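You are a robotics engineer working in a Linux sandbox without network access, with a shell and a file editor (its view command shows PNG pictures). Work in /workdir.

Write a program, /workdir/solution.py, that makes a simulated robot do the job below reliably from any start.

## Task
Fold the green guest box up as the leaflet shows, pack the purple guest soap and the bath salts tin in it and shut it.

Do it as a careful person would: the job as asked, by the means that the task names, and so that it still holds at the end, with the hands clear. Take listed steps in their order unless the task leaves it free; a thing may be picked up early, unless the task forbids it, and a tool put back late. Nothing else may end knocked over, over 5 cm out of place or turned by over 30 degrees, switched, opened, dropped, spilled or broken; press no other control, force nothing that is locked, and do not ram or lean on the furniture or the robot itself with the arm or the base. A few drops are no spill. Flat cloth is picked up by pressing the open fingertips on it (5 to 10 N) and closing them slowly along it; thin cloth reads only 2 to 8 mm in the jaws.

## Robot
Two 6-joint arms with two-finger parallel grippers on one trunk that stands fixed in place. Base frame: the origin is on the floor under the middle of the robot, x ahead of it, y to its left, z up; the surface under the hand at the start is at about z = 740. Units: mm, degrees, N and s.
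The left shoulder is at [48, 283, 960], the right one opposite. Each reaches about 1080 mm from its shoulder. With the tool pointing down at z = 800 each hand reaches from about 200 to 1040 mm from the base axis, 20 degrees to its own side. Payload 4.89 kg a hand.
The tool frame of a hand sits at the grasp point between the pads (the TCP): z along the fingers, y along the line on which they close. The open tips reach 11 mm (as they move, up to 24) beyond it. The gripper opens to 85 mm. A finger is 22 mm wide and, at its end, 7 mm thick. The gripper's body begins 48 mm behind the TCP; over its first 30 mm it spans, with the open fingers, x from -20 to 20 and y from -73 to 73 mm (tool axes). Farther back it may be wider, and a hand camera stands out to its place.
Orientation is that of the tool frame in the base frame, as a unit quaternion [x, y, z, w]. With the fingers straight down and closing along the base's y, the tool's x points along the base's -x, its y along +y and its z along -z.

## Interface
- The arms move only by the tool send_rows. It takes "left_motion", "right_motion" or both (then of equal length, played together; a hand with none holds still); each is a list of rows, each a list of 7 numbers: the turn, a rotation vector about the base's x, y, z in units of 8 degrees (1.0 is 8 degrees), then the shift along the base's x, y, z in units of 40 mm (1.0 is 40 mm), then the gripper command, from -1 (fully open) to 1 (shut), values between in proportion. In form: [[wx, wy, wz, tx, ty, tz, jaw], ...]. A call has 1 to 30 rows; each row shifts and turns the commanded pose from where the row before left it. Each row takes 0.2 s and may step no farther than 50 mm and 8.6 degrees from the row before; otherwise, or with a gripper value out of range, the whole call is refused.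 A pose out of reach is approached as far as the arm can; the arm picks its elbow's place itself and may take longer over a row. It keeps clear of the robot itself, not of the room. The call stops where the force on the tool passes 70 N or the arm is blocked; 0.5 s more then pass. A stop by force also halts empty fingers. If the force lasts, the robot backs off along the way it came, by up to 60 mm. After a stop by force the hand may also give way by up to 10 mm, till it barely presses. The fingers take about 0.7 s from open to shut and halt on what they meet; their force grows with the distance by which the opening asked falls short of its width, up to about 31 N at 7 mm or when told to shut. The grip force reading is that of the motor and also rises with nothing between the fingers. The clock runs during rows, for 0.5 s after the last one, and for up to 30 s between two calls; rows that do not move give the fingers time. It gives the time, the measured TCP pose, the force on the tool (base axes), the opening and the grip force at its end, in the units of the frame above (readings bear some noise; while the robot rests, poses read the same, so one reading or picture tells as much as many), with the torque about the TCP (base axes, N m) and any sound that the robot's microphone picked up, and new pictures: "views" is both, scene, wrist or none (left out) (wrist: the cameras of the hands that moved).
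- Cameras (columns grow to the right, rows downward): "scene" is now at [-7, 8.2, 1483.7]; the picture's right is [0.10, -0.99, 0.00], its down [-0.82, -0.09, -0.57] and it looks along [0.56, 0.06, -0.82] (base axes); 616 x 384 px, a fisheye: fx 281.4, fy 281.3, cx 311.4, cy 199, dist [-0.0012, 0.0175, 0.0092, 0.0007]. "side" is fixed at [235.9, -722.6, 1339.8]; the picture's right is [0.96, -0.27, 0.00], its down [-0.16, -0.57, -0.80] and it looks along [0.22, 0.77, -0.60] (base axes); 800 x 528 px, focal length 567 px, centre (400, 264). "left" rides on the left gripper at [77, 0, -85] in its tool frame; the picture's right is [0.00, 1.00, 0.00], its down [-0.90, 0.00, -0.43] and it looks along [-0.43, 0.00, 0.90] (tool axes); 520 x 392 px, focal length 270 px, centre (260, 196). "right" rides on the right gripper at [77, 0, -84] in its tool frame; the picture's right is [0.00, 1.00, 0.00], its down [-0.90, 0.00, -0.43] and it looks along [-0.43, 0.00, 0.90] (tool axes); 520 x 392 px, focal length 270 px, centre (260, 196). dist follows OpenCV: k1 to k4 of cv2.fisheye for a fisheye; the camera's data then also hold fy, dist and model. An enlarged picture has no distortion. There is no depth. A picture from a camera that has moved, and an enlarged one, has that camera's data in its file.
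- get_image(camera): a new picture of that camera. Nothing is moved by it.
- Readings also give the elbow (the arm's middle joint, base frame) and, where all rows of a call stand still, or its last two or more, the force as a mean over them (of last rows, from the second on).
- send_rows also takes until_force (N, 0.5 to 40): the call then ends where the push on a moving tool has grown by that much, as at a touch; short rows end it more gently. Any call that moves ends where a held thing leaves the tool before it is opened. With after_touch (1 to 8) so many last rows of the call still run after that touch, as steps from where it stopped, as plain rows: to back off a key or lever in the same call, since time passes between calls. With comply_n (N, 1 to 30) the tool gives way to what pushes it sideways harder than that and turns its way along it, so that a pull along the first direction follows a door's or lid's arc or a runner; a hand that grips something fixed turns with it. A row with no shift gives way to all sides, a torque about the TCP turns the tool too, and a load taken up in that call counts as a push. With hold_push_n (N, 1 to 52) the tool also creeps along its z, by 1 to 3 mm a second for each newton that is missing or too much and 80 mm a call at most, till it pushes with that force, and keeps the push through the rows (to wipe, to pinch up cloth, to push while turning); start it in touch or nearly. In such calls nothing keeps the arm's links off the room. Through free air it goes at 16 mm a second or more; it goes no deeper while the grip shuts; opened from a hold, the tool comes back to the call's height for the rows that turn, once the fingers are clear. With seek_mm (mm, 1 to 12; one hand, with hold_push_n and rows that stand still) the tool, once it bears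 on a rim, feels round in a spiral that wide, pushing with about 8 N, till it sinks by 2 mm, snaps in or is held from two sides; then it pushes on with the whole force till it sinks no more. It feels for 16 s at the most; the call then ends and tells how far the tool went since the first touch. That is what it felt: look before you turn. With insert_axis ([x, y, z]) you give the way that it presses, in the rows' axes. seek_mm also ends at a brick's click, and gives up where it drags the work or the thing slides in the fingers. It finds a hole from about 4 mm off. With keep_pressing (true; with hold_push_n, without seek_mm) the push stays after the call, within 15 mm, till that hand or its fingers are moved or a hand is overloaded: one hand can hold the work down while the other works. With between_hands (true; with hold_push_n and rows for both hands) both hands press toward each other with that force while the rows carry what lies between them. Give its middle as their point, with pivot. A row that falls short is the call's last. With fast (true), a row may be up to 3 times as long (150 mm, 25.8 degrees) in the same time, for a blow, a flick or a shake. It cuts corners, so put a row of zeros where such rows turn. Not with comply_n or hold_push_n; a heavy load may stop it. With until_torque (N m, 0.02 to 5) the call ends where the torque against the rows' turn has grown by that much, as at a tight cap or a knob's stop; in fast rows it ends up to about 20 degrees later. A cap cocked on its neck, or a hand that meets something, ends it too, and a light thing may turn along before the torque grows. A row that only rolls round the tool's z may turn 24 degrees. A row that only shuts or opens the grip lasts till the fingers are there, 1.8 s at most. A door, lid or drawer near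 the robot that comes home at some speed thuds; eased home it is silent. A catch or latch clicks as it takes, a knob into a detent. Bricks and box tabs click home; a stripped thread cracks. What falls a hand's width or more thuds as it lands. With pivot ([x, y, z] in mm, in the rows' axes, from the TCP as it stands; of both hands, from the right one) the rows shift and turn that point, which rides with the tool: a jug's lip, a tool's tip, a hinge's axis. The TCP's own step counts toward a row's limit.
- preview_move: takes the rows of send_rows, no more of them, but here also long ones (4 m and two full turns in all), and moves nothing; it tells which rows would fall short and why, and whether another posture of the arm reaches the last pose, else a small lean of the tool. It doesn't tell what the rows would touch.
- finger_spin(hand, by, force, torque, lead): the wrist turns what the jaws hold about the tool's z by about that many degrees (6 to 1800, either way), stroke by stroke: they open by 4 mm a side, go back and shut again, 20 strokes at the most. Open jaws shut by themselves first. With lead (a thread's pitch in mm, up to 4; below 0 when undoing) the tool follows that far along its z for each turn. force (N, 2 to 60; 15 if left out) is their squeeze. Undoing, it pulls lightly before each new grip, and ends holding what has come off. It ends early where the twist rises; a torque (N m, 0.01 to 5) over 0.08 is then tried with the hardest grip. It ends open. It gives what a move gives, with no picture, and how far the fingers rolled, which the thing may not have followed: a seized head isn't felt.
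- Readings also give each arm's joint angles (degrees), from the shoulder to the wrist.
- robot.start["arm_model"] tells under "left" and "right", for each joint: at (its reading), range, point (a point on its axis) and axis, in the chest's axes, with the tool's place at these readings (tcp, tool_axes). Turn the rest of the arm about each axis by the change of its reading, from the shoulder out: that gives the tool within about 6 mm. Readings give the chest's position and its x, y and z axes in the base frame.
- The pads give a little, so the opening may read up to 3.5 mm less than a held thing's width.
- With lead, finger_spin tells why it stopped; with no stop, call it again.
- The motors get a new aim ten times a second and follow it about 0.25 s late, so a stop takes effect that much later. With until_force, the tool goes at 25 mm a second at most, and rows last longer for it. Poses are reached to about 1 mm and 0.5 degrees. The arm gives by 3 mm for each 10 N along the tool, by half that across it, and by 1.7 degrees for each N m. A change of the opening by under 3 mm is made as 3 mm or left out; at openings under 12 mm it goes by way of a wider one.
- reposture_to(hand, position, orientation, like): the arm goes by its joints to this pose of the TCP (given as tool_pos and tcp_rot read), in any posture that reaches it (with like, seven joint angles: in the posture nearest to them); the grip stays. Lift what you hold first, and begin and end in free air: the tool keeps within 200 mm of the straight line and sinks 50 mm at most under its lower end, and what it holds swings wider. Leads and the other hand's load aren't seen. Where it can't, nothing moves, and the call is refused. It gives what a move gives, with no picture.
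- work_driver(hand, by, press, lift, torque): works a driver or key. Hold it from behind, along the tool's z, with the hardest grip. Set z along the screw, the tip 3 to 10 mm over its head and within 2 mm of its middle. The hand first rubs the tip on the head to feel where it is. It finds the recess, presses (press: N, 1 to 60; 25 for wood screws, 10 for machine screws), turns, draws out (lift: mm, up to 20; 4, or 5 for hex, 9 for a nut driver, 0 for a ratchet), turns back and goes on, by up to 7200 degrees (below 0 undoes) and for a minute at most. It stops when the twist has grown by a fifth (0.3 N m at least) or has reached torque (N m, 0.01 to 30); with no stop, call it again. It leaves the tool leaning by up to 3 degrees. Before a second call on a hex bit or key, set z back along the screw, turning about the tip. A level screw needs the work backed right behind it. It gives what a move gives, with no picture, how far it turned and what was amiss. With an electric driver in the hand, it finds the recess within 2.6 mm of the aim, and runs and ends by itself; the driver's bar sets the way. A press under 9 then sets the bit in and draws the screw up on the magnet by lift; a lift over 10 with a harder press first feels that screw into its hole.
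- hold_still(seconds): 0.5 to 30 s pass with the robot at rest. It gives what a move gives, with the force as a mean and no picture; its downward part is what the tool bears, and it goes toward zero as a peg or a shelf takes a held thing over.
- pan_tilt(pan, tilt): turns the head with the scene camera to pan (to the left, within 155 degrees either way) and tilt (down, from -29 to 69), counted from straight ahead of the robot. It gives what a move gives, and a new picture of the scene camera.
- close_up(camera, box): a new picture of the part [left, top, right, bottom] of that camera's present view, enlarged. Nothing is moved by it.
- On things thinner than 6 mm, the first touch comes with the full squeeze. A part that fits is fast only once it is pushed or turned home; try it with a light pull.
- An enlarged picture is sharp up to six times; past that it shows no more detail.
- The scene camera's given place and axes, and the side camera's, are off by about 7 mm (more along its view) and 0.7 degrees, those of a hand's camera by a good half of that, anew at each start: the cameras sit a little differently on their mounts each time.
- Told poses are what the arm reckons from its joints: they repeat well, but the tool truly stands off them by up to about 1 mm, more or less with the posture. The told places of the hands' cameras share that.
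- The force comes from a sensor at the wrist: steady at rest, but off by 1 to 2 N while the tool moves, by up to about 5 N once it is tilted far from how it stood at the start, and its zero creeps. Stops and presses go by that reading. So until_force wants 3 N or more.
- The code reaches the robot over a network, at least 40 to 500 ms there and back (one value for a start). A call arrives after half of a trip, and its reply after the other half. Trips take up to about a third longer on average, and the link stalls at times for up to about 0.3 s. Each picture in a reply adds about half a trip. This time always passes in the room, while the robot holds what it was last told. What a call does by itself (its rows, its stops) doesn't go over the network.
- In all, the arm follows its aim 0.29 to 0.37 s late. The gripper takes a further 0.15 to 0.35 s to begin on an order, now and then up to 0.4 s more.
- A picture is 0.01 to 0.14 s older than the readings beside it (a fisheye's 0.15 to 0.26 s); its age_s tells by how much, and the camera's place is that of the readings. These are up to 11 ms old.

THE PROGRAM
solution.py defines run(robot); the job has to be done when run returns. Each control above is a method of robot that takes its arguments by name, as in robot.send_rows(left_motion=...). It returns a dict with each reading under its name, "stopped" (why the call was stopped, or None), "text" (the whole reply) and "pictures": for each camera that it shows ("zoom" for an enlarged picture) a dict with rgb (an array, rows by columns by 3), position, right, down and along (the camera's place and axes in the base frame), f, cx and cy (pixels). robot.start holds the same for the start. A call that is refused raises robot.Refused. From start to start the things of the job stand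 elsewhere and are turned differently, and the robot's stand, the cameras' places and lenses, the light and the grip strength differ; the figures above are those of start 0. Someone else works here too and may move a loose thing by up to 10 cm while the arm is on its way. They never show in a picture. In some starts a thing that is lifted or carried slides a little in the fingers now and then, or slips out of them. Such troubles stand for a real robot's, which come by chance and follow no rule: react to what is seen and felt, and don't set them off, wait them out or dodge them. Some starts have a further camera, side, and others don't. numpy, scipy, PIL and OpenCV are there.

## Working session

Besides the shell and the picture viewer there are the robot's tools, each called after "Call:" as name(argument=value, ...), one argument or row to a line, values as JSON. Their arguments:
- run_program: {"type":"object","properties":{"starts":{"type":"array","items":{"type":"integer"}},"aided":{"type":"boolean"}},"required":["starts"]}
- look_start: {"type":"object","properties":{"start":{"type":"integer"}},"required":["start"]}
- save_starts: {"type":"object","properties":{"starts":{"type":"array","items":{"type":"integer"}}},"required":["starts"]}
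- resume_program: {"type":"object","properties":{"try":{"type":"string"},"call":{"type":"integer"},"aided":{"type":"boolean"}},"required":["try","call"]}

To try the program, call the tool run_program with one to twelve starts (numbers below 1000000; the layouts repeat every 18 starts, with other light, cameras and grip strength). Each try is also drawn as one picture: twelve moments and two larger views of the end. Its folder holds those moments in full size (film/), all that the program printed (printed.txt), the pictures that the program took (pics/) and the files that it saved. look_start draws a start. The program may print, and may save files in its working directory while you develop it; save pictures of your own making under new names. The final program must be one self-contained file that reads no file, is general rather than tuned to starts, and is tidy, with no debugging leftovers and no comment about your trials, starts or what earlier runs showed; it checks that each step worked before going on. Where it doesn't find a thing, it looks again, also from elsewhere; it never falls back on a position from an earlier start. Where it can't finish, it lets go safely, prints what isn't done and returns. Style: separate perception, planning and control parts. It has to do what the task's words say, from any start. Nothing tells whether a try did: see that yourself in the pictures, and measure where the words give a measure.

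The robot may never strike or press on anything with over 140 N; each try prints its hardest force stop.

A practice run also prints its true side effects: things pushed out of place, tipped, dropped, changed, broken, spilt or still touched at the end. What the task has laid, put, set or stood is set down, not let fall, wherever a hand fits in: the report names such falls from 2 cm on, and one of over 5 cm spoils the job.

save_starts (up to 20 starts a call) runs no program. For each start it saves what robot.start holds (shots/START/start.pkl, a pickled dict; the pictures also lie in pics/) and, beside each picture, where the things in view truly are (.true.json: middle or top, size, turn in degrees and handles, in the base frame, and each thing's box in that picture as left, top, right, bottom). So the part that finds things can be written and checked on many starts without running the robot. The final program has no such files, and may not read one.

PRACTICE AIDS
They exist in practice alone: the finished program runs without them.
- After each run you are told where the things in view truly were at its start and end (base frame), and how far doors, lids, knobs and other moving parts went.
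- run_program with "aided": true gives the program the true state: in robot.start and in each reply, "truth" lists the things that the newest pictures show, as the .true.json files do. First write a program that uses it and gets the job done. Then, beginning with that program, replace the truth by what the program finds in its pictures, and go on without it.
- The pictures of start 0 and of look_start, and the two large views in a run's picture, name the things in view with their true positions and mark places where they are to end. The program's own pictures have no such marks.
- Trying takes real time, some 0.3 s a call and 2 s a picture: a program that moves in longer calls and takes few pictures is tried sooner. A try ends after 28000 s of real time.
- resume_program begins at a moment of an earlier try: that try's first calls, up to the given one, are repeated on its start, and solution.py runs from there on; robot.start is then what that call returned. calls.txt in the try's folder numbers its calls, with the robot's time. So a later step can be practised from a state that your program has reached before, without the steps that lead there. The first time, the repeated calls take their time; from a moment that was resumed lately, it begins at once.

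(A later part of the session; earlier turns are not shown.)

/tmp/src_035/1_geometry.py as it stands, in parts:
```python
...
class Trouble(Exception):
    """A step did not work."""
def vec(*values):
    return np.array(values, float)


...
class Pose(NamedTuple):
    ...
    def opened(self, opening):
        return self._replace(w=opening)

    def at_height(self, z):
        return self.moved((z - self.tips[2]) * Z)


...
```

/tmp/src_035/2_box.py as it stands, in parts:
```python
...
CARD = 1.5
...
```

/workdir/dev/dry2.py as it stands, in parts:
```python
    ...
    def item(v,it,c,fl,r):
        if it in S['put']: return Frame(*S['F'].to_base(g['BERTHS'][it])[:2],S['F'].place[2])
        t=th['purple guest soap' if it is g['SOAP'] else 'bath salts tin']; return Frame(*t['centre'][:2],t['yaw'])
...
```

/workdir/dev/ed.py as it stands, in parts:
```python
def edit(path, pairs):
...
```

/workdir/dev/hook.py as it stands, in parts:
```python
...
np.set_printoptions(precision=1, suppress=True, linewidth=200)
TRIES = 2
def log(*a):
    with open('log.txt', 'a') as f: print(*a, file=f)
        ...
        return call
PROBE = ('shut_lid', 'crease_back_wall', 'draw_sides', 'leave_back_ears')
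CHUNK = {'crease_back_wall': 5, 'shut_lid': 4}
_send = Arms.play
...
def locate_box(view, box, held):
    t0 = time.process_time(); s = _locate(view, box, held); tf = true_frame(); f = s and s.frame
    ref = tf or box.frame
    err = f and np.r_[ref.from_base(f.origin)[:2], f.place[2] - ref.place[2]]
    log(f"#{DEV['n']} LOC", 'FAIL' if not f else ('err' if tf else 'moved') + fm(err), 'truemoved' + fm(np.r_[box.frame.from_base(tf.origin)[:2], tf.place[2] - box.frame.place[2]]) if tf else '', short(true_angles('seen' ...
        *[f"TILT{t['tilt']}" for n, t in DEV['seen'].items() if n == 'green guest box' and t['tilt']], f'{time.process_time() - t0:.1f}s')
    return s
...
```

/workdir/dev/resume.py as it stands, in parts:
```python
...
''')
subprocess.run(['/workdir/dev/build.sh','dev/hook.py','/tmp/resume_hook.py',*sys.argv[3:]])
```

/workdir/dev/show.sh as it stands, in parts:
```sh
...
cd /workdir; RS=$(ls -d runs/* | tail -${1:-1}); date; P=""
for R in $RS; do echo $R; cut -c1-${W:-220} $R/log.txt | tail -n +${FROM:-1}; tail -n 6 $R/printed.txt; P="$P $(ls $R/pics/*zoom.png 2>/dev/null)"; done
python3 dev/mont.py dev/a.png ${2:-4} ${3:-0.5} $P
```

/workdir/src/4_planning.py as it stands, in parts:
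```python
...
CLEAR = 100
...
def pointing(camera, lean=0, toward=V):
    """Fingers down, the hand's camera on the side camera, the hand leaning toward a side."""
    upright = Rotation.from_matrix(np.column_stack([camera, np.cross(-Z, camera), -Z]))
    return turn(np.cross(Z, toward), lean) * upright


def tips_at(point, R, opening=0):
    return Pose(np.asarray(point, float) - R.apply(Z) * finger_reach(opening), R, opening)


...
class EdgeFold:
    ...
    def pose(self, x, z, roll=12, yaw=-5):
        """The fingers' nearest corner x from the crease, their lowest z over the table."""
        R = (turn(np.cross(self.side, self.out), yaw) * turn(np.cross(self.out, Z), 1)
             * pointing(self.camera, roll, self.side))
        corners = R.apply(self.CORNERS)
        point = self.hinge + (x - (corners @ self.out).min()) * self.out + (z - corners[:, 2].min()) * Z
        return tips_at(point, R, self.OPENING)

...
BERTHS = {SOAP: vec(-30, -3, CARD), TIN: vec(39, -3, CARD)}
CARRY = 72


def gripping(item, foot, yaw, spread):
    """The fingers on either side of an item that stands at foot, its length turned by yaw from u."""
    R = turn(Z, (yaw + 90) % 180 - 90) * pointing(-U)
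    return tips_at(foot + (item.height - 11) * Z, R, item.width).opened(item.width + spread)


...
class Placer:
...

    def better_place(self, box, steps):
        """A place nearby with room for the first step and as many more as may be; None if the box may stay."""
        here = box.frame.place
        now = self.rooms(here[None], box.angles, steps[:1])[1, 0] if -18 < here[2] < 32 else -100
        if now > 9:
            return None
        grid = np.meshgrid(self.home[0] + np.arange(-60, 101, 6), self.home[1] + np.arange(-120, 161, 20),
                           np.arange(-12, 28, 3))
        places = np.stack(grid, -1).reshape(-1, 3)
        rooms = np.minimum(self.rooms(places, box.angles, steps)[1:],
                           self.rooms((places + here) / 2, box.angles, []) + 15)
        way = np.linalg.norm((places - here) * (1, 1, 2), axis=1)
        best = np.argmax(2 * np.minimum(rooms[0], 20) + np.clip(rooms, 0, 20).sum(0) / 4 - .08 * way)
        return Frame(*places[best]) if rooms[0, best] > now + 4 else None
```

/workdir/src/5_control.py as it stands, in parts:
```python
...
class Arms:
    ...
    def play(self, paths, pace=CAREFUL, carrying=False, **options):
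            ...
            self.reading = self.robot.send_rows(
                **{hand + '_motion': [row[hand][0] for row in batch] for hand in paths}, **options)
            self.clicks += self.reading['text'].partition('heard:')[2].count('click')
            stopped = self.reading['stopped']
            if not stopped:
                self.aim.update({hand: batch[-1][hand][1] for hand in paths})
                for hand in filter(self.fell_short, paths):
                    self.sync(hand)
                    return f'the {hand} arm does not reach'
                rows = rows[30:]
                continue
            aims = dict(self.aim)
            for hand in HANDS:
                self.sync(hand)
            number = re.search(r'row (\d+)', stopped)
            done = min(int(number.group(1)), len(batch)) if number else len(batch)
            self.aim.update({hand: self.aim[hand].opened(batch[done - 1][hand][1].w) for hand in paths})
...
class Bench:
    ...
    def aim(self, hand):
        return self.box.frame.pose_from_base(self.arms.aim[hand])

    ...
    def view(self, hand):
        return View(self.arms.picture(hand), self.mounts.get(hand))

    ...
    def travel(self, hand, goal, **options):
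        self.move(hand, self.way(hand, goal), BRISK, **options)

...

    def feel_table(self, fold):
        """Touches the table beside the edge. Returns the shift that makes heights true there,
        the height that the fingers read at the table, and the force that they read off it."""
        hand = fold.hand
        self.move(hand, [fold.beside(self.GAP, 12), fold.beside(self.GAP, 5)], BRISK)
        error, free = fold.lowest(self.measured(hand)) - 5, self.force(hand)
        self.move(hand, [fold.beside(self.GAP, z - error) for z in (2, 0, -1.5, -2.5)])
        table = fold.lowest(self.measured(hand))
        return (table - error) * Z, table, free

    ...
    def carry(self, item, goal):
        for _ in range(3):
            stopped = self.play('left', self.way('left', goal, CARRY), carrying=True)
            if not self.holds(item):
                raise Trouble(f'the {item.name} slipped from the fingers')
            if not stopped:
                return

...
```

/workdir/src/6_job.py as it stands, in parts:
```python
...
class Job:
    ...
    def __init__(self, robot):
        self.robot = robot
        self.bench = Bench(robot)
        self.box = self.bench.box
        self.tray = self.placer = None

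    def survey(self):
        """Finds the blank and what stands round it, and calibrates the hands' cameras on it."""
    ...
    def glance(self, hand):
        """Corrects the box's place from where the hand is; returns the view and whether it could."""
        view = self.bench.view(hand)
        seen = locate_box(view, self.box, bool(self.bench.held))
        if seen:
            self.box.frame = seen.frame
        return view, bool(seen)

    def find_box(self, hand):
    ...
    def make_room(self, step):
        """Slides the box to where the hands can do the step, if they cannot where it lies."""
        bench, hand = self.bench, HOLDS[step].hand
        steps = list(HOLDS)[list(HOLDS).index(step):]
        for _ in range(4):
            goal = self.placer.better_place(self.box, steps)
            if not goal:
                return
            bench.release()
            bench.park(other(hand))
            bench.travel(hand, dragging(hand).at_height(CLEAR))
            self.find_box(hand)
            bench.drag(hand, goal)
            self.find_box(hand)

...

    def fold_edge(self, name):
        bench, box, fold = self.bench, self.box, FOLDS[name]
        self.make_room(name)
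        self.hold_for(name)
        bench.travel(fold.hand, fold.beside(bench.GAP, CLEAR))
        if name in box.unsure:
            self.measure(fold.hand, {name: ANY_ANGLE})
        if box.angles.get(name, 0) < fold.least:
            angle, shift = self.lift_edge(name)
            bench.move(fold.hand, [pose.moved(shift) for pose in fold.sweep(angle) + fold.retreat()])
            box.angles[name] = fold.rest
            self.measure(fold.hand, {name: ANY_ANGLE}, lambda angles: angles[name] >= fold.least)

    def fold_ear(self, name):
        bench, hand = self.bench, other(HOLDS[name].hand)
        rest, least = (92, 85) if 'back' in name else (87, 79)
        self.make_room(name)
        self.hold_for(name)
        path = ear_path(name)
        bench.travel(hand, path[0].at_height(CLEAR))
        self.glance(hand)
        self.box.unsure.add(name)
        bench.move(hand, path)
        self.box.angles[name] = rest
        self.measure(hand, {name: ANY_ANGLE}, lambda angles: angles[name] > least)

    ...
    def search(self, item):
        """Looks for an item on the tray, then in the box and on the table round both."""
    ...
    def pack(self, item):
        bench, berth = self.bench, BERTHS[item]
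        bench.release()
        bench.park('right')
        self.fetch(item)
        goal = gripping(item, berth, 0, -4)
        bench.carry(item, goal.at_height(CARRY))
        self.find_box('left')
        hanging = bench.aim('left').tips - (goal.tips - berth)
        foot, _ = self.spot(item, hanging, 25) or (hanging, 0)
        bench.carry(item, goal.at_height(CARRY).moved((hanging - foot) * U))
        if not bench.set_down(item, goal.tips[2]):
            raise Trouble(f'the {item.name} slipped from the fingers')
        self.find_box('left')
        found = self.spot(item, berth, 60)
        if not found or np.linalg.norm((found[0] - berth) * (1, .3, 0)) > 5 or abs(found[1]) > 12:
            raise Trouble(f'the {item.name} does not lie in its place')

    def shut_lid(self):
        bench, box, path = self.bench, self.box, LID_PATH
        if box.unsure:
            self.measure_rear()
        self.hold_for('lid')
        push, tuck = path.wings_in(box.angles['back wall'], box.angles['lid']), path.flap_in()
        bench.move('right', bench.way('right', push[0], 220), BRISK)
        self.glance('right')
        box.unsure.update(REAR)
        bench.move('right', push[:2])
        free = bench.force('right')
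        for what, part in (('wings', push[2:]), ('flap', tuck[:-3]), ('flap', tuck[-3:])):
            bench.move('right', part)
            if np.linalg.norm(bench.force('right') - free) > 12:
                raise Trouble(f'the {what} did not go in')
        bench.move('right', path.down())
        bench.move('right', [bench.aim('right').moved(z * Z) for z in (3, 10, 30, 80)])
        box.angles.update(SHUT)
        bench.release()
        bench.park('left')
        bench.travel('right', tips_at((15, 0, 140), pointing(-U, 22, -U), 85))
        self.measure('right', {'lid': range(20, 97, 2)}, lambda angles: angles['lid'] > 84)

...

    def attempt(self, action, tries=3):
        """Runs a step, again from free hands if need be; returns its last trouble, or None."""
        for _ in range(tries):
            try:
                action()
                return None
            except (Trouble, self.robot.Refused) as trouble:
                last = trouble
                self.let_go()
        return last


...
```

```bash
cd /workdir; nproc; python3 - <<'E'
exec(open('dev/ed.py').read())
edit('4_planning.py',[
("""CARRY = 72
""","""CARRY = 72
LOOKOUT = vec(-30, -3, CARD)
"""),
("""    def better_place(self, box, steps):""","""    def better_place(self, box, steps, enough):"""),
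("""        if now > 9:
""","""        if now > enough:
"""),
])
edit('6_job.py',[
("""        self.tray = self.placer = None
""","""        self.tray = self.placer = None
        self.failures = 0
"""),
("""        view = self.bench.view(hand)
        seen = locate_box(view, self.box, bool(self.bench.held))
        if seen:
            self.box.frame = seen.frame
        return view, bool(seen)
""","""        view, held = self.bench.view(hand), self.bench.held
        seen = locate_box(view, self.box, bool(held))
        if seen:
            self.box.frame = seen.frame
            if held and np.linalg.norm((self.bench.aim(held.hand).p - held.pose.p)[:2]) > 20:
                raise Trouble('the box has moved from under the hand')
        return view, bool(seen)
"""),
("goal = self.placer.better_place(self.box, steps)","goal = self.placer.better_place(self.box, steps, 18 if self.failures else 9)"),
("""        goal = gripping(item, berth, 0, -4)
        bench.carry(item, goal.at_height(CARRY))
        self.find_box('left')
""","""        goal, lookout = (gripping(item, foot, 0, -4) for foot in (berth, LOOKOUT))
        bench.carry(item, lookout.at_height(CARRY))
        self.find_box('left')
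"""),
("""            raise Trouble(f'the {item.name} slipped from the fingers')
        self.find_box('left')
""","""            raise Trouble(f'the {item.name} slipped from the fingers')
        bench.travel('left', lookout.at_height(CLEAR).opened(bench.aim('left').w))
        self.find_box('left')
"""),
("tips_at((15, 0, 140), pointing(-U, 22, -U), 85)","tips_at((-15, 0, 140), pointing(-U, 22, -U), 85)"),
("""    def attempt(self, action, tries=3):""","""    def attempt(self, action, tries=4):"""),
("""        for _ in range(tries):
            try:
                action()""","""        for self.failures in range(tries):
            try:
                action()"""),
])
s=open('dev/hook.py').read()
s=s.replace("TRIES = 2","TRIES = 3").replace("PROBE = ('shut_lid', 'crease_back_wall', 'draw_sides', 'leave_back_ears')","PROBE = ()").replace("CHUNK = {'crease_back_wall': 5, 'shut_lid': 4}","CHUNK = {}")
open('dev/hook.py','w').write(s)
E
grep -h "LOC" runs/03[0-5]*/log.txt | awk '{for(i=1;i<=NF;i++) if($i ~ /^truemoved/){a=substr($i,11); if (a>25||a<-25||$(i+1)>25||$(i+1)<-25) print}}' | cut -c1-150 | head
cat > dev/sum.py <<'E'
"""sum.py RUNS : short summary of each run's log"""
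import sys,re,glob
for d in sum([sorted(glob.glob(f'/workdir/runs/{a}*')) for a in sys.argv[1:]],[]):
    L=open(d+'/log.txt').read().split('\n'); step=''; out=[]; rng=[]; drags=0; lifts={}
    for l in L:
        m=re.match(r'#(\d+) == (.*) t(\d+)',l)
        if m: step=m.group(2).replace('fold_edge ','').replace('fold_ear ','').strip(); t=m.group(3); continue
        n=l.split()[0] if l.strip() else ''
        if '!!' in l or 'CRASH' in l: out.append(f'\n   {step}: {l[:150]}')
        elif 'LOC FAIL' in l: out.append(f'LF{n}({step})')
        elif ' LOC ' in l:
            m=re.search(r'LOC \w+\((\S+) (\S+) (\S+)\)',l); e=[float(x) for x in m.groups()]
            if 'LOC err' in l and (max(map(abs,e[:2]))>3 or abs(e[2])>1.2): out.append(f'ERR{n}{e}')
            m=re.search(r'moved\((\S+) (\S+) (\S+)\)',l)
            if m and max(abs(float(x)) for x in m.groups())>12: out.append(f'MOVED{n}({step}){m.groups()}')
            if 'TILT' in l: out.append(f'TILT{n}')
        elif 'RANGE' in l: rng.append('/'.join(f"{''.join(w[0] for w in k.split()).upper()}{a}:{b[:b.index('.')] if '.' in b else ''}" for k,a,b in re.findall(r'([a-z ]+?) (-?\d+) true (\S+)',l.split('RANGE')[1])))
        elif 'DRAG' in l: drags+=1
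        elif ' feel_table ' in l: lifts[step]=lifts.get(step,0)+.5
        elif 'passed its limit' in l or 'blocked' in l or 'not reach' in l: out.append(f'STOP{n}({step})')
        elif 'click' in l: out.append('click'+re.search(r'F\(.*?\)',l).group(0))
    print(d.split('/')[-1],f't={t} drags={drags}',{k:v for k,v in lifts.items() if v>1} or '',*out); print('   ',*rng); print('   ',open(d+'/printed.txt').read().strip()[:200])
E
python3 dev/sum.py 035; python3 dev/dry2.py 8 | cut -c1-200; dev/build.sh dev/hook.py; cp -r src /tmp/src_037
```

```text
2
#18 LOC err(-0.4 -0.8 0.1) truemoved(-0.2 -0.5 -0.1)  0.1s
#59 LOC err(-0.2 -1.6 -0.1) truemoved(-1.3 3.0 0.2) FBE=86 FS=70 NBE=83 NFE=-2 NS=70 0.2s
#18 LOC err(-1.4 2.0 0.1) truemoved(-0.1 -1.1 0.0)  0.2s
#29 LOC FAIL truemoved(3.6 -1.6 0.5) NS=73 0.6s
#33 LOC err(-1.7 2.1 0.1) truemoved(3.5 -1.6 0.5) NS=73 0.2s
#38 LOC err(-1.4 2.1 0.1) truemoved(7.9 -2.7 1.7) NS=73 0.2s
#59 LOC err(-1.6 2.0 0.2) truemoved(-2.6 -5.2 -1.2) FS=73 NS=72 0.2s
#95 LOC err(-1.1 2.3 -0.2) truemoved(-2.5 3.6 5.8) FBE=85 FFE=83 FS=70 NBE=84 NFE=82 NS=70 0.3s
#104 LOC err(-1.2 2.3 -0.1) truemoved(-1.0 1.6 5.1) FBE=85 FFE=83 FS=70 NBE=84 NFE=82 NS=70 0.3s
#24 LOC err(0.6 -1.0 0.1) truemoved(-10.0 -10.4 -6.6)  0.2s
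035_start3 t=450 drags=1  LF#45(near back ear) clickF(-3 8 37) LF#149(flap) LF#156(flap) ERR#180[-3.4, -0.8, 0.6] LF#207(pack tin) LF#215(pack tin) LF#253(shut_lid)
    NS75:73 FS74:73 NBE91:92 FBE91:92 NFE84:83 FFE86:85 IW26:26 FW34:33/IW24:26 NW98:95 FW-1:95 FW96:95 F51:50 BW26:26/L-1:0 L92:91
    The box is folded, packed and shut.
035_start6 t=525 drags=7  clickF(-9 3 44) MOVED#157(near wing)('0.1', '-18.8', '-0.7') LF#205(far wing) LF#251(pack soap) 
   pack tin: #268 !! Trouble the tin slipped from the fingers  LF#280(pack tin) LF#288(pack tin) LF#326(shut_lid)
    NS73:73 FS73:73 NBE90:91 FBE92:93 NFE84:83 FFE83:82 IW26:25 FW38:36/IW20:25 NW97:95 FW-1:95 FW96:95 F51:49 BW25:26/L2:0 L92:92
    The box is folded, packed and shut.
035_start7 t=496 drags=1  
   roll_front_wall: #107 !! Trouble the tabs did not click into their slots  clickF(-4 4 36) 
   pack tin: #233 !! Trouble the tin was not gripped  LF#245(pack tin) LF#253(pack tin) LF#291(shut_lid)
    NS75:73 FS73:73 NBE92:93 FBE93:93 NFE84:83 FFE82:82 IW27:25 FW35:32/IW20:26 FW11:9/IW22:25 FW36:34/IW23:26 NW97:95 FW-1:95 FW96:95 F52:50 BW27:27/L-0:0 L-1:93 L93:93
    The box is folded, packed and shut.
035_start8 t=251 drags=2  STOP#117(roll_front_wall) 
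   roll_front_wall: #117 !! Trouble stopped in row 2 (left hand): the force on the tool passed its limit at 70 N (the readings are from after the stop); the commanded pos LF#127(roll_front_wall) 
   roll_front_wall: #147 !! Trouble the tabs did not click into their slots 
    NS73:73 FS73:73 NBE91:92 FBE91:92 NFE84:83 FFE83:83 IW27:25 FW32:31/IW27:25 FW9:9/IW25:25 FW35:33/IW24:25
    Gave up locking the front wall: the tabs did not click into their slots. Not done: locking the front wall, folding the near wing up, folding the far wing up, folding the flap up, creasing the back wal
8 [ 388. -210.   -9.] t=368 joint 6 near wing/right j2; arms 9 roll_front_wall/link/w3; leaflet 7 far wing/right f-1; table 34 crease_back_wall/right link; near back ear:[-12. 100.  36.]g[ 95. 125.][2
```

Call:
run_program(
  starts=[26,18,19,31],
  aided=true,
)

```text
start 26: the program ran to its end; ended at 474 s after 229 calls; force stops 0; side effects: none; picture: runs/037_start26/film.png
truly, at the start (base frame, mm): green guest box middle [388.0, -210.0, 741.0], turned 171.0 degrees; purple guest soap middle [501.0, 129.0, 754.0], turned -49.0 degrees; green guest box inside top [387.0, -211.0, 742.0], turned 171.0 degrees; bath salts tin middle [577.0, 188.0, 754.0], turned -60.0 degrees; guest box leaflet middle [709.0, -242.0, 873.0], turned -94.0 degrees; red soap tray middle [539.0, 158.0, 745.0], turned -52.0 degrees; green guest box left lid wing middle [457.0, -401.0, 741.0], turned to 0.0 degrees (shut 90.0, open 0.0); green guest box left back ear middle [480.0, -314.0, 741.0], turned to 0.0 degrees (shut 90.0, open 0.0); green guest box left side middle [494.0, -227.0, 741.0], turned to -0.0 degrees (shut 90.0, open 0.0); green guest box inner wall middle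 [411.0, -64.0, 741.0], turned to -0.0 degrees (shut 90.0, open 0.0); green guest box lid middle [361.0, -383.0, 741.0], turned to -0.0 degrees (shut 90.0, open 0.0); green guest box wall top middle [406.0, -93.0, 741.0], turned to -0.0 degrees (shut 90.0, open 0.0); green guest box back wall middle [374.0, -298.0, 741.0], turned to -0.0 degrees (shut 90.0, open 0.0); green guest box lid flap middle [348.0, -463.0, 741.0], turned to -0.0 degrees (shut 90.0, open 0.0); green guest box left front ear middle [508.0, -139.0, 741.0], turned to -0.0 degrees (shut 90.0, open 0.0); green guest box front wall middle [402.0, -122.0, 741.0], turned to -0.0 degrees (shut 90.0, open 0.0)
truly, at the end (base frame, mm): green guest box middle [368.0, -60.0, 741.0], turned -154.0 degrees; purple guest soap middle [345.0, -74.0, 751.0], turned 26.0 degrees; green guest box inside top [368.0, -61.0, 742.0], turned -154.0 degrees; bath salts tin middle [404.0, -45.0, 752.0], turned -59.0 degrees; red soap tray middle [539.0, 158.0, 745.0], turned -52.0 degrees; green guest box left front ear middle [387.0, 17.0, 767.0], turned to 89.6 degrees (shut 90.0, open 0.0); green guest box wall top middle [341.0, -6.0, 795.0], turned to 91.4 degrees (shut 90.0, open 0.0); green guest box front wall middle [340.0, -4.0, 768.0], turned to 89.5 degrees (shut 90.0, open 0.0); green guest box inner wall middle [342.0, -8.0, 768.0], turned to 87.9 degrees (shut 90.0, open 0.0); green guest box lid flap middle [344.0, -11.0, 770.0], turned to 86.5 degrees (shut 90.0, open 0.0); green guest box left side middle [440.0, -24.0, 768.0], turned to 91.3 degrees (shut 90.0, open 0.0); green guest box left lid wing middle [437.0, -28.0, 774.0], turned to 95.0 degrees (shut 90.0, open 0.0); guest box leaflet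 middle [709.0, -242.0, 873.0], turned -94.0 degrees
truly, parts that move: green guest box left lid wing turns from 90 (shut) to 0 (open) degrees: 0 at the start, 0 to 95.5 on the way, 95 at the end; green guest box left back ear turns from 90 (shut) to 0 (open) degrees: 0 at the start, -0.2 to 104.4 on the way, 89.9 at the end; green guest box left side turns from 90 (shut) to 0 (open) degrees: -0 at the start, -0 to 91.6 on the way, 91.3 at the end; green guest box inner wall turns from 90 (shut) to 0 (open) degrees: -0 at the start, -0 to 135.8 on the way, 87.9 at the end; green guest box lid turns from 90 (shut) to 0 (open) degrees: -0 at the start, -0.2 to 93.3 on the way, 93.3 at the end; green guest box wall top turns from 90 (shut) to 0 (open) degrees: -0 at the start, -0 to 92.8 on the way, 91.4 at the end; green guest box back wall turns from 90 (shut) to 0 (open) degrees: -0 at the start, -0 to 87.9 on the way, 87.9 at the end; green guest box lid flap turns from 90 (shut) to 0 (open) degrees: -0 at the start, -0 to 104.3 on the way, 86.5 at the end
The box is folded, packed and shut.

start 18: the program ran to its end; ended at 330 s after 132 calls; force stops 0; side effects: none; picture: runs/037_start18/film.png
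truly, at the start (base frame, mm): green guest box middle [439.0, -79.0, 741.0], turned 179.0 degrees; purple guest soap middle [494.0, 216.0, 754.0], turned 87.0 degrees; green guest box inside top [439.0, -81.0, 742.0], turned 179.0 degrees; bath salts tin middle [398.0, 226.0, 754.0], turned 76.0 degrees; guest box leaflet middle [719.0, -43.0, 873.0], turned -77.0 degrees; red soap tray middle [446.0, 221.0, 745.0], turned 84.0 degrees; green guest box left side middle [547.0, -82.0, 741.0], turned to -0.0 degrees (shut 90.0, open 0.0); green guest box left back ear middle [545.0, -170.0, 741.0], turned to 0.0 degrees (shut 90.0, open 0.0); green guest box back wall middle [437.0, -169.0, 741.0], turned to -0.0 degrees (shut 90.0, open 0.0); green guest box left front ear middle [549.0, 7.0, 741.0], turned to -0.0 degrees (shut 90.0, open 0.0); green guest box left lid wing middle [533.0, -260.0, 741.0], turned to 0.0 degrees (shut 90.0, open 0.0); green guest box front wall middle [442.0, 10.0, 741.0], turned to -0.0 degrees (shut 90.0, open 0.0); green guest box inner wall middle [443.0, 68.0, 741.0], turned to -0.0 degrees (shut 90.0, open 0.0); green guest box lid middle [435.0, -254.0, 741.0], turned to -0.0 degrees (shut 90.0, open 0.0); green guest box wall top middle [442.0, 39.0, 741.0], turned to -0.0 degrees (shut 90.0, open 0.0); green guest box right side middle [331.0, -77.0, 741.0], turned to -0.0 degrees (shut 90.0, open 0.0)
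truly, at the end (base frame, mm): green guest box middle [455.0, -176.0, 741.0], turned -168.0 degrees; purple guest soap middle [494.0, 216.0, 754.0], turned 87.0 degrees; green guest box inside top [455.0, -177.0, 742.0], turned -168.0 degrees; bath salts tin middle [398.0, 226.0, 754.0], turned 76.0 degrees; red soap tray middle [446.0, 221.0, 745.0], turned 84.0 degrees; green guest box lid flap middle [508.0, -427.0, 741.0], turned to 0.0 degrees (shut 90.0, open 0.0); green guest box right lid wing middle [396.0, -370.0, 741.0], turned to 0.0 degrees (shut 90.0, open 0.0); green guest box lid middle [491.0, -347.0, 741.0], turned to -0.3 degrees (shut 90.0, open 0.0); green guest box left lid wing middle [587.0, -330.0, 741.0], turned to 0.0 degrees (shut 90.0, open 0.0); green guest box right back ear middle [409.0, -245.0, 774.0], turned to 93.5 degrees (shut 90.0, open 0.0); green guest box back wall middle [473.0, -263.0, 741.0], turned to 0.2 degrees (shut 90.0, open 0.0); green guest box left back ear middle [525.0, -222.0, 773.0], turned to 91.7 degrees (shut 90.0, open 0.0); green guest box right side middle [370.0, -194.0, 767.0], turned to 77.0 degrees (shut 90.0, open 0.0)
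truly, parts that move: green guest box left side turns from 90 (shut) to 0 (open) degrees: -0 at the start, -0 to 91.6 on the way, 77.6 at the end; green guest box left back ear turns from 90 (shut) to 0 (open) degrees: 0 at the start, -0.3 to 94.4 on the way, 91.7 at the end; green guest box back wall turns from 90 (shut) to 0 (open) degrees: -0 at the start, -0 to 0.3 on the way, 0.2 at the end; green guest box left front ear turns from 90 (shut) to 0 (open) degrees: -0 at the start, -0.2 to 90.1 on the way, 88.5 at the end; green guest box left lid wing turns from 90 (shut) to 0 (open) degrees: 0 at the start, 0 to 0 on the way, 0 at the end; green guest box front wall turns from 90 (shut) to 0 (open) degrees: -0 at the start, -0 to 90.5 on the way, 50.5 at the end; green guest box inner wall turns from 90 (shut) to 0 (open) degrees: -0 at the start, -0 to 135.1 on the way, 70.2 at the end; green guest box lid turns from 90 (shut) to 0 (open) degrees: -0 at the start, -0.4 to -0 on the way, -0.3 at the end
Gave up locking the front wall: the front wall and the inner wall did not stay as folded. Not done: locking the front wall, folding the near wing up, folding the far wing up, folding the flap up, creasing the back wall, packing the soap, packing the tin, shutting the lid.

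start 19: the program ran to its end; ended at 594 s after 270 calls; force stops 0; side effects: none; picture: runs/037_start19/film.png
truly, at the start (base frame, mm): green guest box middle [392.0, -130.0, 741.0], turned -177.0 degrees; purple guest soap middle [333.0, 145.0, 754.0], turned 6.0 degrees; green guest box inside top [392.0, -131.0, 742.0], turned -177.0 degrees; bath salts tin middle [328.0, 241.0, 754.0], turned -5.0 degrees; guest box leaflet middle [656.0, -219.0, 873.0], turned -89.0 degrees; green guest box left lid wing middle [499.0, -302.0, 741.0], turned to 0.0 degrees (shut 90.0, open 0.0); green guest box left back ear middle [504.0, -212.0, 741.0], turned to 0.0 degrees (shut 90.0, open 0.0); green guest box lid middle [401.0, -304.0, 741.0], turned to -0.0 degrees (shut 90.0, open 0.0); red soap tray middle [331.0, 193.0, 745.0], turned 3.0 degrees; green guest box left side middle [500.0, -124.0, 741.0], turned to -0.0 degrees (shut 90.0, open 0.0); green guest box back wall middle [396.0, -219.0, 741.0], turned to -0.0 degrees (shut 90.0, open 0.0); green guest box lid flap middle [405.0, -385.0, 741.0], turned to -0.0 degrees (shut 90.0, open 0.0); green guest box inner wall middle [384.0, 18.0, 741.0], turned to -0.0 degrees (shut 90.0, open 0.0); green guest box left front ear middle [495.0, -35.0, 741.0], turned to -0.0 degrees (shut 90.0, open 0.0); green guest box wall top middle [385.0, -11.0, 741.0], turned to -0.0 degrees (shut 90.0, open 0.0); green guest box right lid wing middle [303.0, -312.0, 741.0], turned to 0.0 degrees (shut 90.0, open 0.0)
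truly, at the end (base frame, mm): green guest box middle [428.0, -33.0, 741.0], turned 175.0 degrees; purple guest soap middle [400.0, -31.0, 751.0], turned -5.0 degrees; green guest box inside top [428.0, -34.0, 742.0], turned 175.0 degrees; bath salts tin middle [466.0, -38.0, 752.0], turned -6.0 degrees; red soap tray middle [331.0, 193.0, 745.0], turned 3.0 degrees; green guest box wall top middle [432.0, 27.0, 795.0], turned to 88.3 degrees (shut 90.0, open 0.0); green guest box front wall middle [433.0, 29.0, 768.0], turned to 89.5 degrees (shut 90.0, open 0.0); green guest box right front ear middle [382.0, 31.0, 767.0], turned to 89.6 degrees (shut 90.0, open 0.0); green guest box inner wall middle [432.0, 24.0, 769.0], turned to 91.0 degrees (shut 90.0, open 0.0); green guest box lid flap middle [432.0, 21.0, 769.0], turned to 88.4 degrees (shut 90.0, open 0.0); green guest box left front ear middle [484.0, 22.0, 768.0], turned to 89.6 degrees (shut 90.0, open 0.0); guest box leaflet middle [656.0, -219.0, 873.0], turned -89.0 degrees; green guest box lid middle [427.0, -37.0, 794.0], turned to 91.7 degrees (shut 90.0, open 0.0); green guest box right lid wing middle [352.0, -28.0, 773.0], turned to 95.0 degrees (shut 90.0, open 0.0)
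truly, parts that move: green guest box left lid wing turns from 90 (shut) to 0 (open) degrees: 0 at the start, 0 to 95.6 on the way, 94.8 at the end; green guest box left back ear turns from 90 (shut) to 0 (open) degrees: 0 at the start, -0.2 to 103.5 on the way, 89.6 at the end; green guest box lid turns from 90 (shut) to 0 (open) degrees: -0 at the start, -0.2 to 91.7 on the way, 91.7 at the end; green guest box left side turns from 90 (shut) to 0 (open) degrees: -0 at the start, -0 to 91.6 on the way, 89.3 at the end; green guest box back wall turns from 90 (shut) to 0 (open) degrees: -0 at the start, -0 to 89.6 on the way, 89.6 at the end; green guest box lid flap turns from 90 (shut) to 0 (open) degrees: -0 at the start, -0 to 104.8 on the way, 88.4 at the end; green guest box inner wall turns from 90 (shut) to 0 (open) degrees: -0 at the start, -0 to 135 on the way, 91 at the end; green guest box left front ear turns from 90 (shut) to 0 (open) degrees: -0 at the start, -0.2 to 164.2 on the way, 89.6 at the end
The box is folded, packed and shut.

start 31: the program ran to its end; ended at 358 s after 140 calls; force stops 0; side effects: none; picture: runs/037_start31/film.png
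truly, at the start (base frame, mm): green guest box middle [401.0, -231.0, 741.0], turned 173.0 degrees; purple guest soap middle [523.0, 93.0, 754.0], turned 128.0 degrees; green guest box inside top [401.0, -232.0, 742.0], turned 173.0 degrees; bath salts tin middle [443.0, 39.0, 754.0], turned 117.0 degrees; guest box leaflet middle [726.0, -344.0, 873.0], turned -100.0 degrees; red soap tray middle [483.0, 66.0, 745.0], turned 125.0 degrees; green guest box left back ear middle [498.0, -331.0, 741.0], turned to 0.0 degrees (shut 90.0, open 0.0); green guest box left lid wing middle [477.0, -419.0, 741.0], turned to 0.0 degrees (shut 90.0, open 0.0); green guest box inner wall middle [419.0, -84.0, 741.0], turned to -0.0 degrees (shut 90.0, open 0.0); green guest box left side middle [509.0, -244.0, 741.0], turned to -0.0 degrees (shut 90.0, open 0.0); green guest box wall top middle [416.0, -113.0, 741.0], turned to -0.0 degrees (shut 90.0, open 0.0); green guest box left front ear middle [519.0, -155.0, 741.0], turned to -0.0 degrees (shut 90.0, open 0.0); green guest box front wall middle [412.0, -142.0, 741.0], turned to -0.0 degrees (shut 90.0, open 0.0); green guest box back wall middle [391.0, -319.0, 741.0], turned to -0.0 degrees (shut 90.0, open 0.0); green guest box lid middle [380.0, -404.0, 741.0], turned to -0.0 degrees (shut 90.0, open 0.0); green guest box lid flap middle [371.0, -485.0, 741.0], turned to -0.0 degrees (shut 90.0, open 0.0)
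truly, at the end (base frame, mm): green guest box middle [468.0, -251.0, 741.0], turned 174.0 degrees; purple guest soap middle [523.0, 93.0, 754.0], turned 128.0 degrees; green guest box inside top [468.0, -252.0, 742.0], turned 174.0 degrees; bath salts tin middle [443.0, 39.0, 754.0], turned 117.0 degrees; green guest box lid flap middle [441.0, -506.0, 741.0], turned to 0.0 degrees (shut 90.0, open 0.0); green guest box lid middle [449.0, -425.0, 741.0], turned to -0.2 degrees (shut 90.0, open 0.0); green guest box right lid wing middle [352.0, -418.0, 741.0], turned to 0.0 degrees (shut 90.0, open 0.0); green guest box left lid wing middle [546.0, -438.0, 741.0], turned to 0.1 degrees (shut 90.0, open 0.0); green guest box back wall middle [458.0, -340.0, 741.0], turned to 0.2 degrees (shut 90.0, open 0.0); green guest box right back ear middle [403.0, -301.0, 774.0], turned to 95.9 degrees (shut 90.0, open 0.0); green guest box left back ear middle [521.0, -316.0, 774.0], turned to 92.0 degrees (shut 90.0, open 0.0); red soap tray middle [483.0, 66.0, 745.0], turned 125.0 degrees; green guest box right side middle [381.0, -242.0, 767.0], turned to 76.4 degrees (shut 90.0, open 0.0); green guest box left side middle [555.0, -260.0, 767.0], turned to 76.4 degrees (shut 90.0, open 0.0); guest box leaflet middle [726.0, -344.0, 873.0], turned -100.0 degrees; green guest box inner wall middle [475.0, -180.0, 798.0], turned to 70.4 degrees (shut 90.0, open 0.0)
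truly, parts that move: green guest box left back ear turns from 90 (shut) to 0 (open) degrees: 0 at the start, -0.2 to 94.7 on the way, 92 at the end; green guest box left lid wing turns from 90 (shut) to 0 (open) degrees: 0 at the start, 0 to 0.1 on the way, 0.1 at the end; green guest box inner wall turns from 90 (shut) to 0 (open) degrees: -0 at the start, -0 to 132.1 on the way, 70.4 at the end; green guest box left side turns from 90 (shut) to 0 (open) degrees: -0 at the start, -0 to 91.6 on the way, 76.4 at the end; green guest box wall top turns from 90 (shut) to 0 (open) degrees: -0 at the start, -0.6 to 71.9 on the way, 36 at the end; green guest box left front ear turns from 90 (shut) to 0 (open) degrees: -0 at the start, -0.2 to 164 on the way, 89.6 at the end; green guest box front wall turns from 90 (shut) to 0 (open) degrees: -0 at the start, -0 to 90.5 on the way, 50.9 at the end; green guest box back wall turns from 90 (shut) to 0 (open) degrees: -0 at the start, -0 to 0.3 on the way, 0.2 at the end
Gave up locking the front wall: the front wall and the inner wall did not stay as folded. Not done: locking the front wall, folding the near wing up, folding the far wing up, folding the flap up, creasing the back wall, packing the soap, packing the tin, shutting the lid.
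```

```bash
cd /workdir; python3 dev/sum.py 037; for s in 18 31; do echo == $s; awk '/== roll_front_wall/{p=1} /== fold_edge near wing/{p=0} p' runs/037_start$s/log.txt | grep -v 'let_go\|park t' | cut -c1-180 | head -40; done; for s in 26 19; do echo == $s; awk '/== roll_front_wall/{p=1} /== fold_edge near wing/{p=0} p' runs/037_start$s/log.txt | grep -v 'let_go\|park t' | cut -c1-180 | tail -n +9| head -14; done
```

```text
037_start18 t=281 drags=1  LF#50(near back ear) 
   roll_front_wall: #104 !! Trouble the tabs did not click into their slots  LF#114(roll_front_wall) STOP#115(roll_front_wall) 
   roll_front_wall: #115 !! Trouble the left arm does not reach  
   roll_front_wall: #128 !! Trouble the front wall and the inner wall did not stay as folded 
    NS73:73 FS73:73 NBE93:93 FBE91:92 NFE92:92 FFE89:88 IW27:26 FW43:43/IW24:26 FW51:50/IW95:70 FW-1:50/IW-1:70 FW-1:50/IW-1:70 FW-1:50/IW-1:70 FW-1:50/IW-1:70
    Gave up locking the front wall: the front wall and the inner wall did not stay as folded. Not done: locking the front wall, folding the near wing up, folding the far wing up, folding the flap up, crea
037_start19 t=554 drags=6  LF#107(inner wall) LF#113(inner wall) LF#116(roll_front_wall) clickF(-0 1 1) MOVED#150(near wing)('-6.0', '-12.7', '0.3') LF#189(flap) LF#196(flap) ERR#252[-0.3, -3.7, -0.3] LF#269(shut_lid)
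    NS75:73 FS73:73 NBE92:93 FBE92:93 NFE92:91 FFE92:91 IW27:26 FW41:40/IW28:26 NW98:95 FW-1:95 FW96:95 F51:50 BW25:25/L1:0 L90:91
    The box is folded, packed and shut.
037_start26 t=440 drags=2  LF#63(far back ear) clickF(-7 6 46) LF#138(near wing) LF#153(far wing) LF#157(flap) LF#164(flap)
    NS75:73 FS73:73 NBE95:96 FBE92:93 NFE89:88 FFE91:90 IW26:26 FW43:42/IW23:26 NW57:95 NW99:95 FW-1:95 FW96:95 F51:50 BW26:26/L0:0 L93:93
    The box is folded, packed and shut.
037_start31 t=305 drags=1  LF#22(near side) LF#29(near side) MOVED#52(near back ear)('-12.7', '-2.0', '-2.7') LF#58(near back ear) 
   roll_front_wall: #112 !! Trouble the tabs did not click into their slots  LF#122(roll_front_wall) STOP#123(roll_front_wall) 
   roll_front_wall: #123 !! Trouble the left arm does not reach  
   roll_front_wall: #136 !! Trouble the front wall and the inner wall did not stay as folded 
    NS73:73 FS74:73 NBE95:95 FBE92:93 NFE92:91 FFE91:90 IW29:26 FW47:45/IW23:26 FW52:50/IW95:70 FW-1:50/IW-1:70 FW-1:50/IW-1:70 FW-1:50/IW-1:70 FW-1:50/IW-1:70
    Gave up locking the front wall: the front wall and the inner wall did not stay as folded. Not done: locking the front wall, folding the near wing up, folding the far wing up, folding the flap up, crea
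== 18
#79 == roll_front_wall  t162
  #80 roll_front_wall t165 L(-0.3 90.3 139.5) e(-0.2 0.3 -0.5) F(-0 -0 -0) w36.1 
  #81 roll_front_wall t168 L(-0.6 169.2 99.9) e(-0.6 0.2 -0.2) F(-1 -0 -2) w36.1 
#82 LOC err(0.9 -0.4 -0.2) truemoved(0.5 -0.1 0.5) FBE=92 FFE=88 FS=71 IW=26 NBE=93 NFE=92 NS=72 0.1s
  #84 roll_front_wall t179 L(0.4 125.7 112.9) e(0.5 -0.2 -0.7) F(-2 0 -1) w36.4 
  #85 roll_front_wall t181 L(-0.1 199.8 109.4) e(-0.2 -0.1 -0.6) F(-0 -1 0) w0.0 
  #86 lift_off t182 R(-1.5 -1.8 99.1) e(-0.2 0.4 -0.9) F(1 1 -0) w28.3 
  #87 roll_front_wall t184 R(0.3 -59.2 110.0) e(0.3 -0.1 -0.7) F(0 0 -0) w85.0 
#88 LOC err(0.9 0.0 -0.3) truemoved(-0.9 0.3 0.3) FBE=92 FFE=88 FS=71 FW=43 IW=26 NBE=93 NFE=92 NS=72 0.2s
#88 RANGE front wall 43 true 43.0 inner wall 24 true 26.2 6.8s
  #89 draw_sides t192 R(0.2 -58.6 68.7) e(0.1 0.4 0) F(0 0 -1) w85.0 
  #90 draw_sides t211 R(-0.1 -58.5 40.1) e(-0.3 0.4 0.4) F(0 1 4) w51.5 
  #91 lift_off t213 R(-0.4 -58.7 99.4) e(-0.5 0.3 -0.4) F(0 0 -1) w52.1 
  #92 draw_sides t214 R(-0.1 -58.7 68.5) e(-0.2 0.2 -0.2) F(-0 0 -0) w85.0 
  #93 draw_sides t218 R(0.6 -59.0 44.6) e(0.5 -0.1 5.1) F(-1 0 14) w50.1 
  #94 roll_front_wall t219 L(0.9 157.5 57.7) e(0.9 -0.1 -0.6) F(-1 -0 0) w0.0 
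  #95 roll_front_wall t224 L(1.3 55.4 24.7) e(1.3 -1.5 1.4) F(1 0 7) w13.2 
  #97 seat_tabs t228 L(-25.8 58.8 21.4) e(1.0 0.1 1.7) F(2 1 4) w8.7 
  #98 seat_tabs t230 L(-26.0 59.2 20.6) e(0.7 -0.6 1.1) F(2 -0 3) w7.3  left_mean force: [2.67, 0.1, 3.17] right_mean force: [0.06, 0.79, 10.6]
  #99 seat_tabs t231 L(-25.9 59.1 19.6) e(1.0 -0.8 4.9) F(-0 -0 15) w7.3 
  #100 seat_tabs t232 L(-25.8 59.2 17.6) e(1.0 -0.7 7.1) F(-0 1 22) w7.3 
  #101 seat_tabs t233 L(-25.5 59.4 16.2) e(1.1 -0.5 9.8) F(-2 2 29) w7.3 
  #102 seat_tabs t234 L(-24.8 59.2 14.7) e(1.5 -0.8 12.6) F(-4 8 39) w7.6 
  #103 seat_tabs t236 L(-24.2 59.3 13.5) e(1.9 -0.6 15.6) F(-4 9 47) w7.6 
  #104 seat_tabs t238 L(-26.0 58.9 100.6) e(0.2 0.2 0.1) F(2 1 1) w29.7 
#104 !! Trouble the tabs did not click into their slots 
#108 == roll_front_wall  t249
  #109 hold_for t252 R(0.2 -1.3 99.3) e(0.2 1.3 -0.6) F(-1 1 -0) w24.1 
#110 LOC err(0.3 -0.3 -0.3) truemoved(-5.4 -1.1 3.0) FBE=92 FFE=88 FS=78 FW=51 IW=70 NBE=94 NFE=90 NS=77 WT=37 0.2s
  #111 press t254 R(-0.2 -3.3 19.5) e(-0.2 -0.8 0.5) F(0 1 -0) w24.1 T-0.01 
  #112 press t256 R(0.7 -3.7 7.0) e(0.8 -1.3 9.9) F(-5 3 30) w25.5 T-0.23 
  #113 roll_front_wall t259 L(-1.2 90.2 140.2) e(-1.2 0.1 0.2) F(-1 -0 0) w36.1 
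#114 LOC FAIL truemoved(-0.3 0.5 0.3) FBE=92 FFE=88 FS=78 FW=50 IW=70 NBE=94 NFE=90 NS=77 WT=37 0.9s
#114 RANGE front wall 51 true 50.5 inner wall 95 true 70.3 7.1s
  #115 roll_front_wall t269 L(4.2 61.6 113.8) e(0.0 0.0 0.0) F(0 0 2) w36.1 the left arm does not reach left hand out of reach, approached as far as the arm can: row 9 (row 9: the 
#115 !! Trouble the left arm does not reach 
#119 == roll_front_wall  t281
  #120 roll_front_wall t283 L(0 200.4 108.7) e(0 0.3 -1.3) F(-0 -0 0) w0.0 
  #121 roll_front_wall t287 R(-0.3 -59.3 110.9) e(-0.3 -0.3 0.3) F(-1 1 -0) w84.8 
#122 LOC err(1.0 0.0 -0.3) truemoved(-0.4 0.2 0.3) FBE=92 FFE=88 FS=78 FW=50 IW=70 NBE=94 NFE=90 NS=77 WT=37 0.3s
== 31
#90 == roll_front_wall  t186
  #91 roll_front_wall t191 L(0.1 91.1 139.3) e(0.2 1.0 -0.7) F(0 -0 0) w36.3 
  #92 roll_front_wall t195 L(-0.1 168.1 98.9) e(-0.1 0.1 -1.2) F(-0 0 1) w36.3 
#93 LOC err(1.2 0.6 0.1) truemoved(-1.4 -1.5 0.1) FBE=93 FFE=91 FS=71 IW=26 NBE=96 NFE=92 NS=72 0.2s
  #95 roll_front_wall t206 L(0.1 126.3 113.8) e(0.2 0.4 0.3) F(-0 0 0) w35.9 
  #96 roll_front_wall t208 L(0.1 200.2 110.9) e(0.3 0.2 0.9) F(-0 -1 0) w0.0 
  #97 lift_off t209 R(-2.1 -2.1 98.9) e(-0.6 -0.2 -1.1) F(1 1 -0) w28.1 
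  #98 roll_front_wall t212 R(0.0 -58.8 109.6) e(0.0 0.1 -1.1) F(1 0 -0) w85.0 
#99 LOC err(1.2 0.3 -0.1) truemoved(-1.5 -0.6 -0.1) FBE=93 FFE=91 FS=71 FW=46 IW=26 NBE=96 NFE=92 NS=72 0.2s
#99 RANGE front wall 47 true 45.7 inner wall 23 true 26.5 6.6s
  #100 draw_sides t220 R(0.4 -59.2 68.8) e(0.4 -0.2 0.1) F(1 0 -0) w85.0 
  #101 draw_sides t238 R(1.6 -59.3 43.5) e(1.5 -0.3 4.5) F(0 0 14) w47.2 
  #102 roll_front_wall t240 L(0.4 153.4 63.5) e(0.5 0.2 0.7) F(0 -0 0) w0.0 
  #103 roll_front_wall t245 L(1.4 56.9 27.7) e(1.4 0.0 4.4) F(-0 0 9) w10.1 
  #105 seat_tabs t249 L(-26.4 58.4 22.5) e(0.3 -0.3 2.9) F(1 1 3) w9.8 
  #106 seat_tabs t252 L(-26.4 59.8 20.6) e(0.3 -0.3 1.1) F(1 -2 1) w6.6  left_mean force: [0.43, -0.5, 1.3] right_mean force: [0.03, 0.3, 11.09]
  #107 seat_tabs t253 L(-26.3 59.7 20.5) e(0.5 -0.4 5.9) F(-2 2 14) w6.6 
  #108 seat_tabs t254 L(-26.0 59.7 17.8) e(0.9 -0.3 7.2) F(-1 -0 19) w6.6 
  #109 seat_tabs t256 L(-25.6 59.5 16.9) e(1.0 -0.5 10.5) F(-2 2 24) w7.0 
  #110 seat_tabs t257 L(-25.1 59.8 14.8) e(1.4 -0.3 12.6) F(-5 4 33) w7.0 
  #111 seat_tabs t258 L(-24.7 59.9 13.8) e(1.6 -0.2 15.8) F(-7 7 41) w7.0 
  #112 seat_tabs t261 L(-26.6 58.4 101.0) e(-0.3 -0.3 0.5) F(0 1 -2) w30.4 
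#112 !! Trouble the tabs did not click into their slots 
#116 == roll_front_wall  t272
  #117 hold_for t275 R(0.2 -2.2 99.4) e(0.3 0.3 -0.5) F(1 1 0) w24.2 
#118 LOC err(1.0 0.0 -0.1) truemoved(-3.6 0.2 2.3) FBE=92 FFE=90 FS=77 FW=51 IW=70 NBE=96 NFE=90 NS=77 WT=36 0.3s
  #119 press t277 R(0.9 -3.0 19.8) e(0.9 -0.6 0.8) F(1 1 -0) w24.2 T-0.13 
  #120 press t279 R(1.2 -3.1 6.9) e(1.2 -0.8 9.8) F(-3 2 30) w25.0 T-0.40 
  #121 roll_front_wall t282 L(-0.9 90.5 139.0) e(-0.9 0.4 -1.0) F(-0 -0 0) w35.9 
#122 LOC FAIL truemoved(-1.0 0 0.1) FBE=92 FFE=90 FS=76 FW=51 IW=70 NBE=96 NFE=90 NS=76 WT=36 1.0s
#122 RANGE front wall 52 true 50.9 inner wall 95 true 70.5 7.1s
  #123 roll_front_wall t293 L(4.9 60.5 114.2) e(0.0 0.0 0.0) F(1 -0 1) w35.9 the left arm does not reach left hand out of reach, approached as far as the arm can: row 9 (row 9: the
#123 !! Trouble the left arm does not reach 
#127 == roll_front_wall  t305
  #128 roll_front_wall t308 L(-1.3 199.4 107.4) e(-1.2 -0.6 -2.6) F(0 -0 0) w0.0 
  #129 roll_front_wall t311 R(0.0 -59.1 109.9) e(-0.1 -0.1 -0.6) F(0 0 -0) w84.6 
#130 LOC err(1.1 0.1 -0.2) truemoved(-0.9 -0.3 0.3) FBE=92 FFE=90 FS=76 FW=51 IW=70 NBE=96 NFE=90 NS=76 WT=36 0.3s
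#130 RANGE front wall -1 true 50.9 inner wall -1 true 70.4 8.7s
  #131 measure t321 R(0.2 -103.8 124.7) e(0.2 -0.3 0.4) F(0 1 -1) w84.6 
#132 LOC err(1.4 0.4 -0.2) truemoved(-1.1 -0.1 0.2) FBE=92 FFE=90 FS=76 FW=51 IW=70 NBE=96 NFE=90 NS=76 WT=36 0.3s
== 26
#97 LOC err(1.4 -0.8 -0.2) truemoved(-1.1 1.0 0.0) FBE=93 FFE=91 FS=71 FW=42 IW=26 NBE=96 NFE=89 NS=71 0.3s
#97 RANGE front wall 43 true 42.4 inner wall 23 true 26.2 6.3s
  #98 draw_sides t213 R(0.4 -59.1 68.9) e(0.4 -0.1 0.2) F(0 1 -0) w85.0 
  #99 draw_sides t227 R(1.4 -59.4 44.0) e(1.3 -0.3 4.6) F(0 -0 13) w49.6 
  #100 roll_front_wall t229 L(0.7 157.3 58.4) e(0.7 -0.7 0.1) F(-0 0 0) w0.0 
  #101 roll_front_wall t233 L(0.2 55.2 26.9) e(0.2 -1.7 3.6) F(0 -2 7) w12.8 
  #103 seat_tabs t236 L(-26.5 58.4 21.5) e(0.3 -0.2 1.9) F(-1 -1 2) w9.1 
  #104 seat_tabs t239 L(-26.3 59.4 20.3) e(0.5 -0.5 0.8) F(-3 -4 2) w6.7  left_mean force: [-0.03, -4.22, 1.28] right_mean force: [0.03, 0.42, 12.84]
  #105 seat_tabs t240 L(-26.4 59.6 18.5) e(0.4 -0.4 3.8) F(-4 -3 10) w6.7 
  #106 seat_tabs t241 L(-26.0 59.5 16.9) e(0.7 -0.5 6.5) F(-2 1 19) w6.7 
  #107 seat_tabs t242 L(-25.2 59.5 15.2) e(1.2 -0.5 9.0) F(-3 3 27) w7.2 
  #108 seat_tabs t243 L(-24.8 59.3 13.8) e(1.4 -0.7 11.9) F(-6 6 38) w7.2 
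  #109 seat_tabs t244 L(-24.0 59.6 12.1) e(2.0 -0.5 14.4) F(-7 6 46) w7.2  heard: click, click
  #110 seat_tabs t247 L(-26.3 59.0 100.6) e(0 0.3 0.1) F(-2 -1 -1) w29.6 
== 19
#122 LOC err(-0.2 -1.6 0.0) truemoved(0.5 1.8 0.0) FBE=93 FFE=91 FS=71 FW=41 IW=26 NBE=92 NFE=91 NS=72 0.3s
#122 RANGE front wall 41 true 40.7 inner wall 28 true 26.2 7.2s
  #123 draw_sides t278 R(0.4 -59.1 69.0) e(0.4 -0.1 0.3) F(1 0 0) w85.0 
  #124 draw_sides t296 R(0.9 -58.7 43.4) e(0.9 0.2 4.0) F(-1 -1 13) w49.6 
  #125 roll_front_wall t297 L(0.5 159.2 56.8) e(0.5 -0.3 0.4) F(0 1 -0) w0.0 
  #126 roll_front_wall t302 L(1.2 55.6 26.8) e(1.3 -1.2 3.5) F(-0 -2 8) w12.5 
  #128 seat_tabs t306 L(-25.8 58.6 21.3) e(1.0 -0.2 1.6) F(1 2 6) w9.1 
  #129 seat_tabs t308 L(-25.6 59.7 20.3) e(1.1 -0.3 0.7) F(1 -2 4) w7.2  left_mean force: [1.12, -1.58, 3.9] right_mean force: [0.1, 0.01, 10.33]
  #130 seat_tabs t310 L(-25.7 59.5 19.1) e(1.2 -0.5 4.4) F(1 -1 15) w7.2 
  #131 seat_tabs t311 L(-25.2 59.6 17.2) e(1.5 -0.5 6.7) F(-3 -0 22) w7.2 
  #132 seat_tabs t312 L(-24.8 59.8 15.8) e(1.7 -0.3 9.5) F(-2 1 28) w7.7 
  #133 seat_tabs t314 L(-24.4 59.7 14.0) e(1.9 -0.4 12.0) F(-5 3 38) w7.7 
  #134 seat_tabs t315 L(-23.8 59.5 13.1) e(2.3 -0.6 15.3) F(-6 4 47) w7.7 
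  #135 seat_tabs t318 L(-25.9 58.6 101.0) e(0.3 -0.1 0.5) F(-0 1 1) w30.1  heard: click, click
```

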